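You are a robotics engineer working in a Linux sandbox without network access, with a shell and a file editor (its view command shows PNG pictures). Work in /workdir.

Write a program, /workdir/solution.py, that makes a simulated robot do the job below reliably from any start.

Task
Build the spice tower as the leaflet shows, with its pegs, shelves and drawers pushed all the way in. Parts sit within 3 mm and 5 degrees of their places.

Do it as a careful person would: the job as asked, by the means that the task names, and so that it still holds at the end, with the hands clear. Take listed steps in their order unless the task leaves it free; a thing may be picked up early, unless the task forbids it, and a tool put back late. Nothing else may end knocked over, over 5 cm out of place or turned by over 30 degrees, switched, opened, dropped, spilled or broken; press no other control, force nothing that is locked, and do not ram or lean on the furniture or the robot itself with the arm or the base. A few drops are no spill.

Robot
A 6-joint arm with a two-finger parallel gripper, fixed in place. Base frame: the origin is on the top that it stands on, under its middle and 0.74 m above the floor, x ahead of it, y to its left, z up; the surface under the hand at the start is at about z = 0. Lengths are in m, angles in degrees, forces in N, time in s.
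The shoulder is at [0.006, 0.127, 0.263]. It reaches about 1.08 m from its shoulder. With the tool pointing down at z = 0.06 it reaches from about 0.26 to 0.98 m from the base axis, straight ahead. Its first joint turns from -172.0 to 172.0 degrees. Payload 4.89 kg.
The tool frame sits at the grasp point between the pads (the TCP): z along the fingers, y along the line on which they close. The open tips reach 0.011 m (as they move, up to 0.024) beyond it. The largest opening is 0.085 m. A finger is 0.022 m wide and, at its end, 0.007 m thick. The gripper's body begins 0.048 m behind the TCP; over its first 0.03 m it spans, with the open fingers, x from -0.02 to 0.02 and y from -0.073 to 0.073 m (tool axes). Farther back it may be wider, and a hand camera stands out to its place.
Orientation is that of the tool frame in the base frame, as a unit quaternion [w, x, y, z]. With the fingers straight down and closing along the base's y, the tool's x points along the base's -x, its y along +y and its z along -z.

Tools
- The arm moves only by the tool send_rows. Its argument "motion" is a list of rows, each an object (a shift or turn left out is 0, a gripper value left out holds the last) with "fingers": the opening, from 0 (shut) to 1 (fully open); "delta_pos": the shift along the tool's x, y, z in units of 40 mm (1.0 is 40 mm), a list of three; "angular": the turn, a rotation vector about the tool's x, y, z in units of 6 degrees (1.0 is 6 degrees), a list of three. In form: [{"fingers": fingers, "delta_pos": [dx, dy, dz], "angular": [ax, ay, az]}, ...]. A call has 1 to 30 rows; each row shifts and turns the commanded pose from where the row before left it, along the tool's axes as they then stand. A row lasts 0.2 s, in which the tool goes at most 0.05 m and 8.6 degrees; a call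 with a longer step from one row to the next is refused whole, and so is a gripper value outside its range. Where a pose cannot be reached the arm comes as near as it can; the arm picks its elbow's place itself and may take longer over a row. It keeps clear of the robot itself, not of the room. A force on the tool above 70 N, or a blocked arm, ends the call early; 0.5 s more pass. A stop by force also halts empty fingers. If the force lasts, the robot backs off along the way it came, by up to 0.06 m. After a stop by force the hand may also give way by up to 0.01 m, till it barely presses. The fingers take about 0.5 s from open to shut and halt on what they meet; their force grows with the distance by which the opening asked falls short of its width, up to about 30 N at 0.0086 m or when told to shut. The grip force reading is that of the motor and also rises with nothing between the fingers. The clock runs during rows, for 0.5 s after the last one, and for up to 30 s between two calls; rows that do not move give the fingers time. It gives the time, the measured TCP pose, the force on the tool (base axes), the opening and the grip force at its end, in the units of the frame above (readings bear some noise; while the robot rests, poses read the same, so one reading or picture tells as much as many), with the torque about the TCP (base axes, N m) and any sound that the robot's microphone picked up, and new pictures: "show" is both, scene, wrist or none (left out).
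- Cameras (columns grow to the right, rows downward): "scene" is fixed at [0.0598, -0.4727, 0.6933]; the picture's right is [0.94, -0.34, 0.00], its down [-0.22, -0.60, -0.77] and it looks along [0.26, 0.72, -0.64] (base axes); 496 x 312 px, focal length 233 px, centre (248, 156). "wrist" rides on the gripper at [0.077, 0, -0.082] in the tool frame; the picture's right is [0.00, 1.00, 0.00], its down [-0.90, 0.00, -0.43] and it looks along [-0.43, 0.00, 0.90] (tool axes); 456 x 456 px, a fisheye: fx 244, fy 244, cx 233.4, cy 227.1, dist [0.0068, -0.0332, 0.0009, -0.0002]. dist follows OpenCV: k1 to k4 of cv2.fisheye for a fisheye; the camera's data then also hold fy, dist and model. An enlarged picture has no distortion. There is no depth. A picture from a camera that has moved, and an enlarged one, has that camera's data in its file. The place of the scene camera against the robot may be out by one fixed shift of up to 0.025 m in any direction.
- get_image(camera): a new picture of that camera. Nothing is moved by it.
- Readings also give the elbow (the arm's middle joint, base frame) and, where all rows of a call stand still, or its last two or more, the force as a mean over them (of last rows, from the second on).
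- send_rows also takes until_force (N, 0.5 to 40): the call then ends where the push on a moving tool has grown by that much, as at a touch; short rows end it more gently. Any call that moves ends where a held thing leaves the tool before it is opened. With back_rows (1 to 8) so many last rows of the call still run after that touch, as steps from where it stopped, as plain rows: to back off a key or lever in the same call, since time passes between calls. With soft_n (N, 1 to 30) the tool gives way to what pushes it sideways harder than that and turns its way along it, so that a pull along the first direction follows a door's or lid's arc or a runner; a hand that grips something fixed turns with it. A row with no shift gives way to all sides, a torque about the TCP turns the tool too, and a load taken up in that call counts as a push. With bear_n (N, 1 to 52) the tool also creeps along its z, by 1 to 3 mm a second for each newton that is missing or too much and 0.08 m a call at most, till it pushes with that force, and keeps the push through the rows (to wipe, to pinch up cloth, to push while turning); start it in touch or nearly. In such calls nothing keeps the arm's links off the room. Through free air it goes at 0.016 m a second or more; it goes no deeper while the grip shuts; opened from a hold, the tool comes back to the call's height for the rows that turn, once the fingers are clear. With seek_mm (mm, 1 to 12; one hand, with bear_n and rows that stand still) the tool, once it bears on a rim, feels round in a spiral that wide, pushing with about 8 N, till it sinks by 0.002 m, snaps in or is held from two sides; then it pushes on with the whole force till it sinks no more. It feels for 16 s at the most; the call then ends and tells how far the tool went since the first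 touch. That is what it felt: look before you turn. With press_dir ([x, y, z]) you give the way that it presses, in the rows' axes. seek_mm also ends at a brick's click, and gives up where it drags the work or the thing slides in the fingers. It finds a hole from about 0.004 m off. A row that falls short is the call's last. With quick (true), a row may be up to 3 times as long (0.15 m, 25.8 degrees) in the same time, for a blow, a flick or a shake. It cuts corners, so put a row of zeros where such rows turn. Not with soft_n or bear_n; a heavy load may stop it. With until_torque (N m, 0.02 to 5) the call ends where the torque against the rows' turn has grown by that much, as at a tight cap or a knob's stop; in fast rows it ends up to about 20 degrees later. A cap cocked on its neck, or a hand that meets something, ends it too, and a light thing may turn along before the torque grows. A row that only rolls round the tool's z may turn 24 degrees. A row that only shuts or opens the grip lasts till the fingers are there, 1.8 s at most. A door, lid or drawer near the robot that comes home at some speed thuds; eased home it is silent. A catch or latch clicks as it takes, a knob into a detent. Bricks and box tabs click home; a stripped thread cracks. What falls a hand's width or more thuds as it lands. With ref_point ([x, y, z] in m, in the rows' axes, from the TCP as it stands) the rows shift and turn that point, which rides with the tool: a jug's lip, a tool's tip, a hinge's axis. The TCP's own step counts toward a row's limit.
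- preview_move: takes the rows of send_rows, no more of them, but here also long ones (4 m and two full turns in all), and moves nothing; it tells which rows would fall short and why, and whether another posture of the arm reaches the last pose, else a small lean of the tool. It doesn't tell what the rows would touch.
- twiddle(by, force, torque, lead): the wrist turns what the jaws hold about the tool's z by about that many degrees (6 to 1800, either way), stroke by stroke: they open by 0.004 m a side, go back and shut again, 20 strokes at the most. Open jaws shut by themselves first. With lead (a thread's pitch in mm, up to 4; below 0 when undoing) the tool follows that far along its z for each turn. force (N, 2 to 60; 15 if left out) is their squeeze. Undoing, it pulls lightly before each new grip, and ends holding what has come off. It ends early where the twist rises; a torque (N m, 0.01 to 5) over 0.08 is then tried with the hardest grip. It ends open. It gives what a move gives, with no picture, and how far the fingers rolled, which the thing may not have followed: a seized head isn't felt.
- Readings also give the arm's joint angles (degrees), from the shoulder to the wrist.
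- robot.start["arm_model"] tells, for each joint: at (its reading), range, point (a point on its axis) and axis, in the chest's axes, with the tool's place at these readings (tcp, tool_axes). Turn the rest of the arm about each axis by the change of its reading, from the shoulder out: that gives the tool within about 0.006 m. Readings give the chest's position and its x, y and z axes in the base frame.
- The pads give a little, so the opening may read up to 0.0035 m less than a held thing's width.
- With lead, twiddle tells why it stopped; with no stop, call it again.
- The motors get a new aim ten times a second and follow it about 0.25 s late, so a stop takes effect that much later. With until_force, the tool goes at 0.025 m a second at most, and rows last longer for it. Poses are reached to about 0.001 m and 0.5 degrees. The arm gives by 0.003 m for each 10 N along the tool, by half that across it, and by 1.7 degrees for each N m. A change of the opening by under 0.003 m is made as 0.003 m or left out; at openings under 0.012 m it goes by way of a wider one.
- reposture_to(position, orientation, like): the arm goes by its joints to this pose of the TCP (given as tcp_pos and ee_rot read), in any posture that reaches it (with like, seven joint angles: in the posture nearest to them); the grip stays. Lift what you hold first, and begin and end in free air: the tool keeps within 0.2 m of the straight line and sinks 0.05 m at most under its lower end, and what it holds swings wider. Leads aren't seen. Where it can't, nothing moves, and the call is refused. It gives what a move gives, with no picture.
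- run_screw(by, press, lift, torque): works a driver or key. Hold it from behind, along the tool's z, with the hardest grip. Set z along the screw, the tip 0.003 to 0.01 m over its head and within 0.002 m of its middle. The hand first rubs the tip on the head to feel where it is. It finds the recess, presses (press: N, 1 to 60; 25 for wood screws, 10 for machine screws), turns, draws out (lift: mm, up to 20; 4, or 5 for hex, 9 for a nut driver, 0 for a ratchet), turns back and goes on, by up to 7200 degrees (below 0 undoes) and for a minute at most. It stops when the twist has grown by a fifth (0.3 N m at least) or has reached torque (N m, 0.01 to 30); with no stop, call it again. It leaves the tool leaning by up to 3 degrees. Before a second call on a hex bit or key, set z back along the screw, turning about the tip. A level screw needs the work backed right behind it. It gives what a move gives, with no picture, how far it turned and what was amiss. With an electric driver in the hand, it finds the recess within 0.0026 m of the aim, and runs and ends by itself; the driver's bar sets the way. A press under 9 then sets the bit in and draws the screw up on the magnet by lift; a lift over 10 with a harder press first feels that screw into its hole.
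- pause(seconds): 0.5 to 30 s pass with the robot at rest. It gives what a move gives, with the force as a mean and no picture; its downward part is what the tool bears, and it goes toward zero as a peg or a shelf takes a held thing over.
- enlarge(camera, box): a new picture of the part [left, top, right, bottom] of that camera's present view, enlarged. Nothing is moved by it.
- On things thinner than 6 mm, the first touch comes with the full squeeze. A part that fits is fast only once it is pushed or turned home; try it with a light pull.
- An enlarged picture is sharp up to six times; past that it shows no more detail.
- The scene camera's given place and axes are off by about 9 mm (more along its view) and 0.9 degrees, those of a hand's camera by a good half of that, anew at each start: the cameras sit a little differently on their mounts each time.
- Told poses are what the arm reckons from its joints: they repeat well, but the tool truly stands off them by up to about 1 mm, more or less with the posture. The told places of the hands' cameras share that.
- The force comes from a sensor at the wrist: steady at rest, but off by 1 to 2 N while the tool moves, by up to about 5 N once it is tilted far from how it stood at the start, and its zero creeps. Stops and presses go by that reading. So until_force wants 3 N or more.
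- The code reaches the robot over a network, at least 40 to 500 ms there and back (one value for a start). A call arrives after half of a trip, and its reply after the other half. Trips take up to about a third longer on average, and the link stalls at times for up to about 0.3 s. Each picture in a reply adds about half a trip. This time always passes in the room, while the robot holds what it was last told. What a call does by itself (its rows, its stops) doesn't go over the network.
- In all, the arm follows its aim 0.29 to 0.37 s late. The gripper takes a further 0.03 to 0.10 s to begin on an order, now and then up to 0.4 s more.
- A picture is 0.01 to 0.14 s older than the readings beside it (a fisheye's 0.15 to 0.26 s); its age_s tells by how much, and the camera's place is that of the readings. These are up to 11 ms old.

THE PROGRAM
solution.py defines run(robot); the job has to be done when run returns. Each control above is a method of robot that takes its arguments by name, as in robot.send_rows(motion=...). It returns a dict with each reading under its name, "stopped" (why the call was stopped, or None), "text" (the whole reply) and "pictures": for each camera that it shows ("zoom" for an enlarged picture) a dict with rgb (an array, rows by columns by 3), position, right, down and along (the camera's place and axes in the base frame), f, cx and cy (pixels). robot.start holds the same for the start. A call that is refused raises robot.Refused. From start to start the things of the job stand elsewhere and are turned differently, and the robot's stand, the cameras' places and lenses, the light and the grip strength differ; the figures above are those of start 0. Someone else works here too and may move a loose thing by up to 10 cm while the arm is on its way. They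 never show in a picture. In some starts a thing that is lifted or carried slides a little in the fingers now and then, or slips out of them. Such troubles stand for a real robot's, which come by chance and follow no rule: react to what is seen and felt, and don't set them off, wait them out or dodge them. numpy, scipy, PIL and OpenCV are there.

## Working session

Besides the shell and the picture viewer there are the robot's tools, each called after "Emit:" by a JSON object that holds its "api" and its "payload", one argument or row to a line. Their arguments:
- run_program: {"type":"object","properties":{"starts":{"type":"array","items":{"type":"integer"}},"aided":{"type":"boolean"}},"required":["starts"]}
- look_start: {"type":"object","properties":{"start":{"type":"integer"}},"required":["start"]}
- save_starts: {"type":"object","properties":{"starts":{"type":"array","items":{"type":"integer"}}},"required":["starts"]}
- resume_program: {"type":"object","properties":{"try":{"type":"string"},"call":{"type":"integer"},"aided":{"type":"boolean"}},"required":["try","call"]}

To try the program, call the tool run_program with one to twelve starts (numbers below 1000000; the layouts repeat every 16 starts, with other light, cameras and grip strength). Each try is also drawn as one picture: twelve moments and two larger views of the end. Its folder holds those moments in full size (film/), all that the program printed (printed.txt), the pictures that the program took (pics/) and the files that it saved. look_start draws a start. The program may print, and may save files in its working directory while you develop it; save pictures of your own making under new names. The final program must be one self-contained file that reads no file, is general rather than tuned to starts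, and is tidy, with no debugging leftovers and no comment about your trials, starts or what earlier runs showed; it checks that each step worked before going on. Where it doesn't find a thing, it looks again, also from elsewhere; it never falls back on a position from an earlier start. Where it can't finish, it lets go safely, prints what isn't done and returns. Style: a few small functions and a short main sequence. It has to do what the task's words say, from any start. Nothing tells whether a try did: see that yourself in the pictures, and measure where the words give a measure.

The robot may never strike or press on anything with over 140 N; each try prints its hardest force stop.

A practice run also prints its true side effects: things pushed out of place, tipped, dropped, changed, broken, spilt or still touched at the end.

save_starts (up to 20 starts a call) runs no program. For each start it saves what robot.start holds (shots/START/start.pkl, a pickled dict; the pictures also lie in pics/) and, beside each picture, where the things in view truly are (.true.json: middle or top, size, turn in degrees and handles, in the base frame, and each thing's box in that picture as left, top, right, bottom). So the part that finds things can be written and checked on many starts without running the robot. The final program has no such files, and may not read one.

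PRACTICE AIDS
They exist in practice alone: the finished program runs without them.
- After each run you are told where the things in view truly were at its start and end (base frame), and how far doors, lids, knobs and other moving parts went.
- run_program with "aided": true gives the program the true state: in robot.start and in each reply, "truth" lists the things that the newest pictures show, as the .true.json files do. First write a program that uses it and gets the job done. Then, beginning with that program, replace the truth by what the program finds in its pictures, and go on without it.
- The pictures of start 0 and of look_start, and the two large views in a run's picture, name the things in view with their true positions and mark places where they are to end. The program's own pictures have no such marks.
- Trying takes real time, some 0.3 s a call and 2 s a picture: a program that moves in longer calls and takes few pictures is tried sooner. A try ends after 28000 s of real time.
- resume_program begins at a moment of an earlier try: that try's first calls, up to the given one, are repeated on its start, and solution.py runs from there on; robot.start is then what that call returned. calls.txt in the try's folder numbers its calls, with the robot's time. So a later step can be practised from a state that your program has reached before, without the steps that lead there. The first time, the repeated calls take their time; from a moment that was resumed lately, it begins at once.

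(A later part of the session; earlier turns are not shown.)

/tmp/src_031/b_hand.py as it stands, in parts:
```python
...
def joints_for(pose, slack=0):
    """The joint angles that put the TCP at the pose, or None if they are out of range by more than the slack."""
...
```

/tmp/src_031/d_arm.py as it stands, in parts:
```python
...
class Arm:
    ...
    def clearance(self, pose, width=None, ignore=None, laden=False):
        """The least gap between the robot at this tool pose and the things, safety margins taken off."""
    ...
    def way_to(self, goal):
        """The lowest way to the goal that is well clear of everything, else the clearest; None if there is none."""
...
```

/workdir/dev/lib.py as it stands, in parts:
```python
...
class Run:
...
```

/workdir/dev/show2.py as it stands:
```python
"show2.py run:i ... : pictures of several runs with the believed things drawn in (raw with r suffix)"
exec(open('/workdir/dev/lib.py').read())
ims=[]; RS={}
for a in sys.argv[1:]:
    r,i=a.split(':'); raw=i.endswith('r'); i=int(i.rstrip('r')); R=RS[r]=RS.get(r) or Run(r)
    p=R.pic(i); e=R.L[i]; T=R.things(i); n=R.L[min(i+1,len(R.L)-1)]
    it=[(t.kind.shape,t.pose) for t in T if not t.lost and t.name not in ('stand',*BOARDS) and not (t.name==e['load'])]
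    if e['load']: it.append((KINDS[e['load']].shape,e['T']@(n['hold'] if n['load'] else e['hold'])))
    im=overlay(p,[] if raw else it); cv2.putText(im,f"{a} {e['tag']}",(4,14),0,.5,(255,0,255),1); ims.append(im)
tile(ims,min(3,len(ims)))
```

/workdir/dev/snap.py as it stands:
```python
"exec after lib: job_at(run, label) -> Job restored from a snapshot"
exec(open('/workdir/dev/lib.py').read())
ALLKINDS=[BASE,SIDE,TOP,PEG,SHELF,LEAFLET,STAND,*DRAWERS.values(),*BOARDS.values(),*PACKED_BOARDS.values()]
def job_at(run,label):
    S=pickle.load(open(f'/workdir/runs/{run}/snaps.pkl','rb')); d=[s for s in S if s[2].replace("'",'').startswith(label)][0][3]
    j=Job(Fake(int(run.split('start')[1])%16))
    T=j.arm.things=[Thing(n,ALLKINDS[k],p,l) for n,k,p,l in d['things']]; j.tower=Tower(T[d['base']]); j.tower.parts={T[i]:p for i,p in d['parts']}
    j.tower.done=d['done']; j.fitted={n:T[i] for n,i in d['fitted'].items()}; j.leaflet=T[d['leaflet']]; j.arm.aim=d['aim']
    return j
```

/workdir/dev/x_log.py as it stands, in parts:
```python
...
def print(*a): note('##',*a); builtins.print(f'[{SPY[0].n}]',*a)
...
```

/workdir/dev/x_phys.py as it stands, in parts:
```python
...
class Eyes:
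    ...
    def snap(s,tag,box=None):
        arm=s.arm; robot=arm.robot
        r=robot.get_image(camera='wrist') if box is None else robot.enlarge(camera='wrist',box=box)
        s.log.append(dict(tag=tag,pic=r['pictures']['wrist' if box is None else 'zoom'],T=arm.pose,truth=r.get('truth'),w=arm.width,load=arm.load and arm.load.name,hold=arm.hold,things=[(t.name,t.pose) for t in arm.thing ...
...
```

View /workdir/view/a.png

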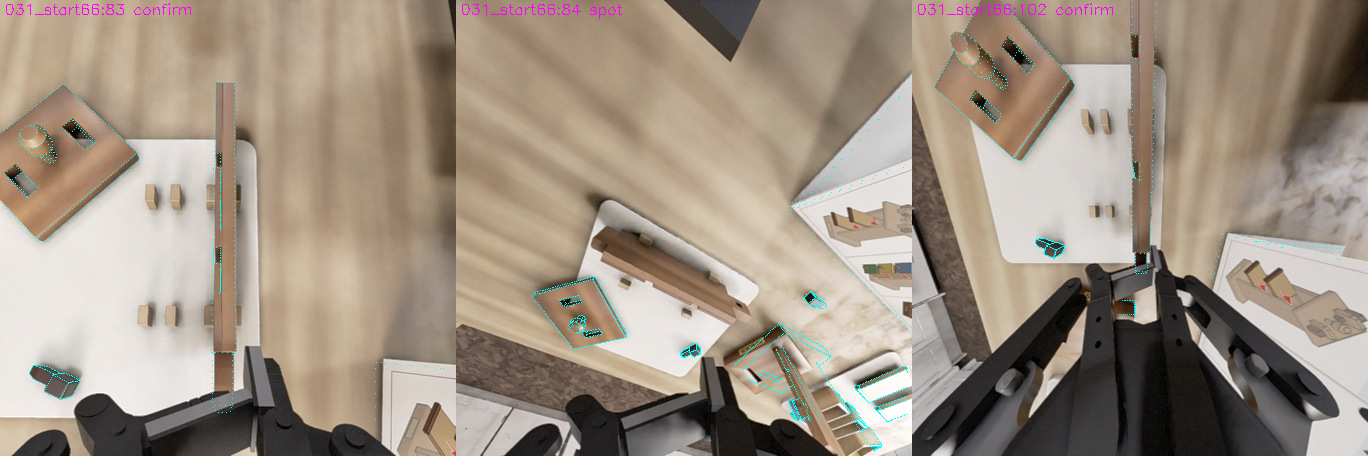

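```bash
cd /workdir; sed -n 190,201p runs/031_start66/calls.txt | tr '\n' ';'; cat > /tmp/a.py <<'EOF'
exec(open('/workdir/dev/snap.py').read())
np.set_printoptions(precision=1,suppress=True,linewidth=200)
R=Run('031_start66')
for i in (80,81,82,83,84):
    e=R.L[i]; print(i,e['tag'],e['w'],e['T'][:3,3],joints_for(e['T'],30),[(t['name'][:16],t['centre'],t['yaw']) for t in e['truth'] if 'base' in t['name']])
j=job_at('031_start66','g[1]'); arm=j.arm; arm.reply['grip_width']=0.022
for w in arm.way_to(R.L[83]['aim']): print(w[:3,3],joints_for(w,10),round(arm.clearance(w)))
EOF
python3 /tmp/a.py; python3 dev/show2.py 031_start66:80 031_start66:81 031_start66:82
```

```text
190 551.2 s send_rows;191 552.5 s send_rows;192 554.8 s send_rows;193 558.0 s send_rows;194 558.3 s enlarge;195 562.6 s send_rows;196 562.9 s enlarge;197 565.1 s send_rows;198 570.0 s send_rows;199 570.3 s enlarge;200 572.3 s send_rows;201 574.4 s send_rows;80 measure_tower 12.1 [ 441.4 -426.3  199.9] [-80.2  17.1 126.7 154.   45.7 -75.8] [('spice tower base', [0.468, -0.46, 0.013], -90.0)]
81 inspect 22.0 [ 448.6 -433.4  297.2] [-66.4  11.7 100.2 112.7  78.5 -86.6] [('spice tower base', [0.469, -0.459, 0.013], -90.0)]
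82 inspect 22.0 [ 473.4 -447.9  296.2] [ -61.5   22.2   83.3   94.5   86.2 -162. ] [('spice tower base', [0.469, -0.459, 0.013], -90.0)]
83 confirm 33.2 [ 301.  -388.7  128.7] [-59.9  23.7 114.5 118.8 119.8 -54.8] [('spice tower base', [0.449, -0.474, 0.013], -109.0)]
84 spot 33.2 [ 196.1 -361.   245.3] [-94.  -16.8 138.2 131.1  83.6 -33.2] [('spice tower base', [0.449, -0.474, 0.013], -109.0)]
[ 469.  -447.2  289.7] [ -61.5   22.2   84.1   95.2   87.3 -158.8] 42
[ 459.9 -445.6  276.4] [ -61.4   22.3   85.9   96.6   89.2 -152.6] 28
[ 450.6 -443.8  263.5] [ -61.3   22.4   87.7   98.    91.1 -146.4] 14
[ 441.1 -441.7  251. ] [ -61.2   22.5   89.5   99.4   93.1 -140.2] 3
[ 431.4 -439.3  238.9] [ -61.1   22.6   91.4  100.8   95.  -134. ] 3
[ 421.6 -436.6  227.3] [ -61.    22.7   93.2  102.2   97.  -127.7] 7
[ 411.6 -433.7  216.1] [ -60.9   22.7   95.   103.7   98.9 -121.4] 0
[ 401.5 -430.5  205.4] [ -60.8   22.8   96.9  105.1  100.9 -115.2] 4
[ 391.2 -427.   195.2] [ -60.7   22.9   98.7  106.5  102.9 -108.9] 8
[ 380.9 -423.3  185.4] [ -60.6   23.   100.5  107.9  104.8 -102.6] 7
[ 370.4 -419.4  176.1] [-60.5  23.1 102.4 109.4 106.8 -96.2] 12
[ 359.8 -415.2  167.4] [-60.4  23.2 104.2 110.8 108.8 -89.9] 7
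[ 349.2 -410.8  159.2] [-60.3  23.3 106.1 112.3 110.8 -83.5] 0
[ 338.5 -406.2  151.5] [-60.3  23.4 107.9 113.7 112.8 -77.2] -1
[ 327.8 -401.4  144.3] [-60.2  23.5 109.8 115.2 114.8 -70.8] -2
[ 317.  -396.3  137.7] [-60.1  23.5 111.7 116.6 116.8 -64.4] -2
[ 306.3 -391.1  131.7] [-60.   23.6 113.5 118.1 118.8 -58. ] -1
[ 300.9 -388.4  128.9] [-59.9  23.7 114.5 118.8 119.8 -54.8] 0
```

View /workdir/view/a.png

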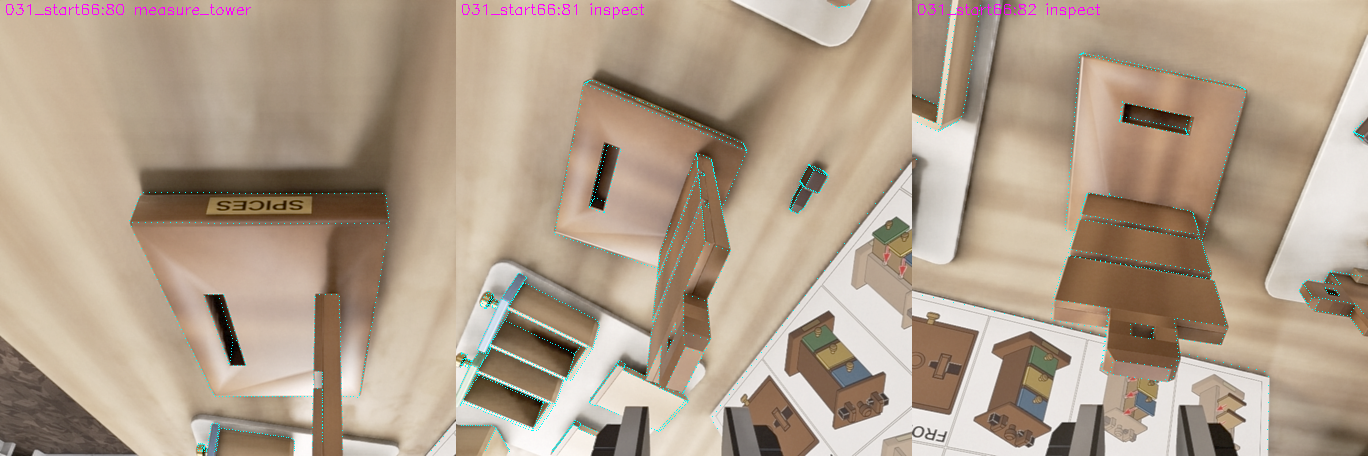

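```bash
cd /workdir && wc -l src/*.py && cat src/d_arm.py
```

```text
  161 src/a_geometry.py
   72 src/b_hand.py
  191 src/c_parts.py
  205 src/d_arm.py
  402 src/e_vision.py
  189 src/f_eyes.py
  242 src/g_plan.py
  132 src/h_handling.py
  236 src/i_job.py
 1830 total
# ---------------------------------------------------------------- moving

SAFE_HEIGHT, ELBOW_ROOM = 300, 220    # below that height the arm stays so near to the things of the job
HUB = shift(520, -150, 520) @ turn(z=-15) @ DOWN


class Arm:
    """Moves the tool clear of the things it knows of, and keeps track of what it holds."""

    def __init__(self, robot):
        self.robot, self.reply = robot, robot.start
        self.aim = self.haven = self.pose           # where the tool was sent last, and last within the joints' ranges
        self.things = [Thing('stand', STAND, shift())]
        self.load = self.grip = self.hold = None    # the held thing, its grip, and its pose in the tool frame

    @property
    def pose(self):
        pose = shift(*np.multiply(self.reply['tcp_pos'], 1000))
        pose[:3, :3] = Rotation.from_quat(np.roll(self.reply['ee_rot'], -1)).as_matrix()
        return pose

    @property
    def width(self):
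        return self.reply['grip_width'] * 1000

    @property
    def force(self):
        return np.array(self.reply['contact_force'])

    def known(self, *but):
        """The things that lie about in known places."""
        return [thing for thing in self.things if not thing.lost and thing not in (self.load, *but)]

    def mistrust(self, point, reach):
        """Takes note that the loose things within reach of the point may have been moved."""
        for thing in self.known():
            near = thing.kind.shape.distance(apply(inv(thing.pose), [point]))[0] < reach
            thing.lost = near and thing.name not in (*BOARDS, 'stand')

    def clearance(self, pose, width=None, ignore=None, laden=False):
        """The least gap between the robot at this tool pose and the things, safety margins taken off."""
        joints = joints_for(pose, LEEWAY)
        if joints is None:
            return -np.inf
        hand = hand_shape(round(self.width if width is None else width))
        frames = arm_frames(joints)
        points = [apply(pose, hand.points)] + [apply(frames[k], centres) for k, centres, _ in ARM_BALLS]
        margins = [0.5 + 0.06 * (hand.high[2] - hand.points[:, 2])] + [np.full(len(centres), radius) for _, centres, radius in ARM_BALLS]
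        if laden and self.load:
            points.append(apply(pose @ self.hold, self.load.kind.shape.points[::3]))
            margins.append(np.zeros(len(points[-1])))
        points, margins = np.vstack(points), np.concatenate(margins)
        gap, astray = min(50, (points[:, 2] - margins).min()), points[:, 2] - margins < SAFE_HEIGHT
        if gap < -5:
            return gap
        for thing in self.things:
            shape, local = thing.kind.shape, thing.pose[:3, :3].T @ (points - thing.pose[:3, 3]).T
            beyond = outside(local, shape.low[:, None], shape.high[:, None])
            astray &= norm(thing.pose[:2, :3] @ beyond, axis=0) + margins > ELBOW_ROOM
            near = norm(beyond, axis=0) - margins < max(gap, 0.1)
            if thing not in (self.load, ignore) and near.any():
                gap = min(gap, (shape.distance(local.T[near]) - margins[near]).min())
        return min(gap, (points[astray, 2] - margins[astray] - SAFE_HEIGHT).min(initial=gap))

    def follow(self, poses, rest=2, **options):
        """Sends the poses as rows and rests for some more. False if the arm was stopped, fell short or met something."""
        poses = [*poses, *[poses[-1]] * rest]
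        for rows in np.array_split(poses, -(-len(poses) // 30)):
            changes = [between(a, b).round(4) for a, b in zip([self.aim, *rows], rows)]
            self.reply = self.robot.send_rows(
                motion=[{'delta_pos': list(c[:3] / 40), 'angular': list(c[3:] / 6)} for c in changes], **options)
            error = between(rows[-1], self.pose)    # rows add up unseen, so the reckoned aim is drawn to the readings
            self.aim = rows[-1] @ step(error * (1 if self.reply['stopped'] or norm(error) > 1.2 else 0.4))
            if joints_for(self.aim, LEEWAY) is not None:
                self.haven = self.aim
            if self.load and (self.width < 1.5 or 'left the tool' in (self.reply['stopped'] or '')):
                thing = self.release()
                thing.pose, thing.lost = thing.kind.shape.set_on(thing.pose, 0), True
                raise Setback(f'the {thing.name} slipped out of the fingers')
            if self.reply['stopped'] or norm(error) > 8 or 'leant' in self.reply['text']:
                return False
        return True

    def slide(self, goals, speed=100, **options):
        """Goes straight to the goal, or through each of several, at the speed in mm/s."""
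        poses = [self.aim]
        for goal in np.reshape(goals, (-1, 4, 4)):
            start, change = poses[-1], between(poses[-1], goal)
            count = int(max(norm(change[:3]) * 5 / speed, norm(change[3:]) / 5.5)) + 1
            poses += [start @ step(change * (k + 1) / count) for k in range(count)]
        return self.follow(poses[1:], **options)

    def gap_along(self, way, floor):
        """The least clearance along the way, taken from its ends inwards; it gives up once that is down to the floor."""
        gap = np.inf if way else -np.inf
        for k in np.argsort(-abs(np.arange(len(way)) - len(way) / 2)):
            gap = min(gap, self.clearance(way[k], laden=True))
            if self.load and self.grip.swivels:
                gap = min(gap, 3 * (tilt(self.aim @ self.hold) + 20 - tilt(way[k] @ self.hold)))
            if gap <= floor:
                break
        return gap

    def way_out(self, pose):
        """The pose, or one a little way off, from which the tool can best be raised."""
        enough = min(self.clearance(pose, laden=True) - 3, 12)
        moves = [(0, 0, 0), (0, 0, -60), (0, 0, -130), *[turn(z=yaw)[:3, 0] * far - (0, 0, 10) for far in (25, 70) for yaw in range(0, 360, 45)]]
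        return max((pose @ shift(*move) for move in moves),
                   key=lambda out: min(self.gap_along(joint_way([pose, *climb(out, 380)]), -5), enough))

    def way_to(self, goal):
        """The lowest way to the goal that is well clear of everything, else the clearest; None if there is none."""
        enough = min(self.clearance(self.aim, laden=True), self.clearance(goal, laden=True), 33) - 3
        best, best_gap = None, min(enough, 0)
        for out in (np.copy, self.way_out) if np.isfinite(enough) else ():
            for knots, toll in routes(out(self.aim), out(goal), self.load and self.grip):
                way, floor = joint_way([self.aim, *knots, goal]), best_gap + toll * bool(best)
                gap = self.gap_along(way, floor)
                if gap > floor:
                    best, best_gap = way, gap
                if gap >= enough:
                    return way
            if best_gap > 4:
                break
        return best

    def travel(self, goal):
        way = self.way_to(goal)
        if not way:
            raise Setback('there is no clear way for the arm')
        self.go(way)

    def go(self, way):
        """Follows a way that should be free. After a knock it backs off, and trusts nothing nearby to be in its place."""
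        start = self.aim
        if not self.follow(way):
            here = np.argmin([norm(between(self.pose, pose)) for pose in way])
            self.mistrust(self.pose[:3, 3], 150)
            self.slide([start, *way][here::-1][:3], 60)
            raise Setback('the arm was stopped on its way', 5)

    def recover(self):
        """Comes back from a pose at the very end of the arm's reach."""
        if self.haven is not self.aim:
            self.slide(self.haven, 40)

    def fingers(self, opening):
        self.reply = self.robot.send_rows(motion=[{'fingers': min(opening / 85, 1)}])

    def release(self):
        """Takes note that the load is no longer held, and gives it."""
        thing, self.load = self.load, None
        thing.pose = self.pose @ self.hold
        return thing


def raised(pose, height):
    """The pose lifted to the height, and drawn in towards the shoulder as far as it needs to be."""
    lifted = shift(z=max(0, height - pose[2, 3])) @ pose
    inward = unit((SHOULDER - pose[:3, 3]) * [1, 1, 0])
    options = (shift(*inward * distance) @ lifted for distance in range(0, 300, 25))
    return next((option for option in options if joints_for(option, LEEWAY - 2) is not None), pose)


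def climb(pose, height):
    return [pose] + [raised(pose, z) for z in np.arange(height, pose[2, 3], -90)[::-1]]


def routes(start, end, grip):
    """Poses to pass between two, from low to high, each list with the clearance that its detour has to earn.

    A load is kept low and over the straight line if possible; one that swivels is only turned about the vertical.
    """
    shares = np.arange(1, 8) / 8
    for height in (0, 100, 170, 240, 310, 380, 450, 520):
        up, down = climb(start, height), climb(end, height)
        if grip and grip.swivels:
            angle, across = heading(down[-1] @ inv(up[-1])), (down[-1] - up[-1])[:3, 3]
            for whole in (angle, angle - 360 * np.sign(angle)):
                yield up + [shift(*across * share) @ swung(up[-1], up[-1][:3, 3], (0, 0, whole * share)) for share in shares] + down[::-1], 0
        elif grip:
            tools = [arm_frames(joints)[3] for joints in np.linspace(joints_for(start, LEEWAY), joints_for(end, LEEWAY), 5)[1:4]]
            arch = [raised(shift(*(start + (end - start) * share - tool)[:3, 3]) @ tool, height) for share, tool in zip(shares[1::2], tools)]
            for ends in sorted({min(height, 130), height}):
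                yield climb(start, ends) + arch + climb(end, ends)[::-1], 0
        yield up + down[::-1], 0
    for height in (380, 520):
        yield climb(start, height) + [HUB] + climb(end, height)[::-1], 8


def joint_way(poses):
    """Tool poses, a row apart, along straight lines in joint space; it starts and ends gently."""
    knots = [joints_for(pose, LEEWAY) for pose in poses]
    if any(knot is None for knot in knots):
        return []
    joints = np.vstack([np.linspace(a, b, 2 + int(abs(b - a).max() / 6)) for a, b in zip(knots, knots[1:])])
    tools = [arm_frames(q)[3] for q in joints]
    changes = np.array([between(a, b) for a, b in zip(tools, tools[1:])])
    effort = np.r_[0, np.cumsum(np.maximum(norm(changes[:, :3], axis=1) / 42, norm(changes[:, 3:], axis=1) / 7.2))]
    paces = np.ones(int(effort[-1]) + 3)
    paces[[0, -1]] = 0.5
    marks = np.cumsum(paces) / paces.sum() * effort[-1]
    return [arm_frames([np.interp(mark, effort, column) for column in joints.T])[3] for mark in marks]
```

```bash
cd /workdir && cat src/h_handling.py
```

```text
# ---------------------------------------------------------------- handling

def let_go(arm, opening):
    if arm.load:
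        arm.release()
    arm.fingers(opening)
    arm.slide(arm.aim @ shift(z=-60), 70)


def take(arm, eyes, thing, grip):
    """Closes the fingers on the thing and lifts it clear."""
    thing.tries.append((grip, thing.pose))
    arm.fingers(grip.opening)
    arm.travel(thing.pose @ grip.pose @ shift(z=-60))
    eyes.confirm(thing)
    arm.slide(thing.pose @ grip.pose @ shift(z=-40))
    try:
        if ease(arm, [thing.pose @ grip.pose], speed=25) > 2:
            arm.mistrust(thing.middle, 130)
            raise Setback(f'the fingers met something on their way to the {thing.name}')
        eyes.confirm(thing)
        arm.fingers(0)
        if abs(arm.width - grip.width) > 3.5:
            raise Setback(f'the fingers missed the {thing.name}')
    except Setback:
        let_go(arm, grip.opening)
        thing.lost = True
        raise
    arm.load, arm.grip, arm.hold = thing, grip, inv(grip.pose)
    if not arm.slide([pose @ grip.pose for pose in lifting(thing, arm.aim @ arm.hold, grip)[1:]], 50) or not eyes.measure_hold():
        raise Setback(f'the {thing.name} did not come up as it should')


def lay_down(arm, eyes, pose):
    """Sets the held thing down at the pose, feeling for the surface."""
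    *lowering, above = lifting(arm.load, pose, arm.grip)
    arm.travel(above @ inv(arm.hold))
    eyes.measure_hold()
    arm.slide([shift(z=12) @ lowered @ inv(arm.hold) for lowered in lowering[::-1]], 50)
    ease(arm, [shift(z=height) @ pose @ inv(arm.hold) for height in (2, 0.5, -1)], 2.5)
    let_go(arm, arm.grip.opening)


def shove(arm, start, end):
    """Pushes what lies between these poses along with the shut fingers, gently."""
    arm.fingers(0)
    arm.travel(start @ shift(z=-60))
    arm.slide(start @ shift(z=-30))
    if ease(arm, [start], speed=25) < 2:
        arm.slide(end, 25, until_force=6)
    arm.slide(arm.aim @ shift(z=-60), 70)


def ease(arm, poses, limit=4, speed=15):
    """Goes through the poses, feeling at each, till a force over the limit resists. Gives the way that is left."""
    calm, way = arm.force, unit(poses[-1][:3, 3] - arm.aim[:3, 3])
    for pose in poses:
        if not arm.slide(pose, speed, rest=4, until_force=max(6, limit + 2)) or (calm - arm.force) @ way > limit:
            break
    return (poses[-1] - arm.pose)[:3, 3] @ way


def approach(arm, eyes, tower, pose):
    """Takes the tool to a pose against the tower, and measures the tower from there or else from elsewhere."""
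    arm.travel(tower.base.pose @ pose)
    if not eyes.measure_tower(tower):
        eyes.find_tower(tower)
        if not tower.parts and not workable(arm, tower.base.pose, 2):
            tower.base.lost = True
            raise Setback('the base has been moved')
        arm.travel(tower.base.pose @ pose)


def insert(arm, eyes, tower, place):
    """Lines the held part up with its seat by sight, and eases it in as far as the fingers have room."""
    thing, kind, length = arm.load, arm.load.kind, norm(arm.load.kind.entry)
    closing = arm.grip.pose[:3, 1]
    unsure = unit(np.cross(kind.entry, closing)) if kind.entry[2] else np.array([0, 0, 1])

    def tool(far, aside=(0, 0, 0)):
        return tower.base.pose @ short_of(kind, place, far) @ shift(*aside) @ shift(z=kind.lift) @ inv(arm.hold)

    def measure_hold():
        if not eyes.measure_hold():
            raise Setback(f'the {thing.name} does not sit right in the fingers')

    approach(arm, eyes, tower, inv(tower.base.pose) @ tool(length + 40))
    start = arm.aim
    measure_hold()
    try:
        for aside in ((0, 0, 0), 1.3 * unsure, -1.3 * unsure, closing, -closing):
            arm.slide(tool(length + 9, aside), 40, rest=4)
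            measure_hold()
            eyes.measure_tower(tower, spreads=(1, 2))
            gap, left = room_to_fit(arm, thing, tower.base.pose @ place, replace(arm.grip, pose=inv(arm.hold)), 3)
            if gap < -1:
                raise Setback(f'the hand has no room to put the {thing.name} in')
            arm.slide(tool(length + 3, aside), 30, rest=4)
            stations = [length - 1, length - 4, *np.linspace(length - 8, left, int(length - left) // 12 + 2)]
            if ease(arm, [tool(far, aside) for far in stations], 8 if kind.entry[2] else 1.2) < 2.5:
                let_go(arm, arm.grip.opening)
                return tower.add(thing)
        raise Setback(f'the {thing.name} does not go in')
    except Setback:
        arm.slide([tool(length + 9), start], 30)
        raise


def shortfall(tower, thing, place):
    """How far the part still has to go into its place."""
    return -between(place, tower.parts[thing])[:3] @ unit(np.array(thing.kind.entry, float))


def push_home(arm, eyes, tower, thing, place):
    """Pushes a peg, a shelf or a drawer in with the fingertips."""
    push, short = choose_push(arm, thing, tower.base.pose @ place), max(shortfall(tower, thing, place), 0)
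    if not push:
        raise Setback(f'the hand has no room to push the {thing.name}')

    def tool(far):
        return short_of(thing.kind, tower.base.pose @ place, far) @ push.pose

    arm.fingers(push.opening)
    approach(arm, eyes, tower, inv(tower.base.pose) @ tool(70))
    arm.slide(tool(short + 16), 50, rest=4)
    left = ease(arm, [tool(far) for far in [*np.linspace(short, 0, int(short) // 10 + 2), -1.5, -3]], 1.5)
    thing.pose = short_of(thing.kind, tower.base.pose @ place, max(left - 3, 0))
    tower.add(thing)
    arm.slide(tool(left + 4), 8, rest=0)
    arm.slide(tool(70), 70)
```

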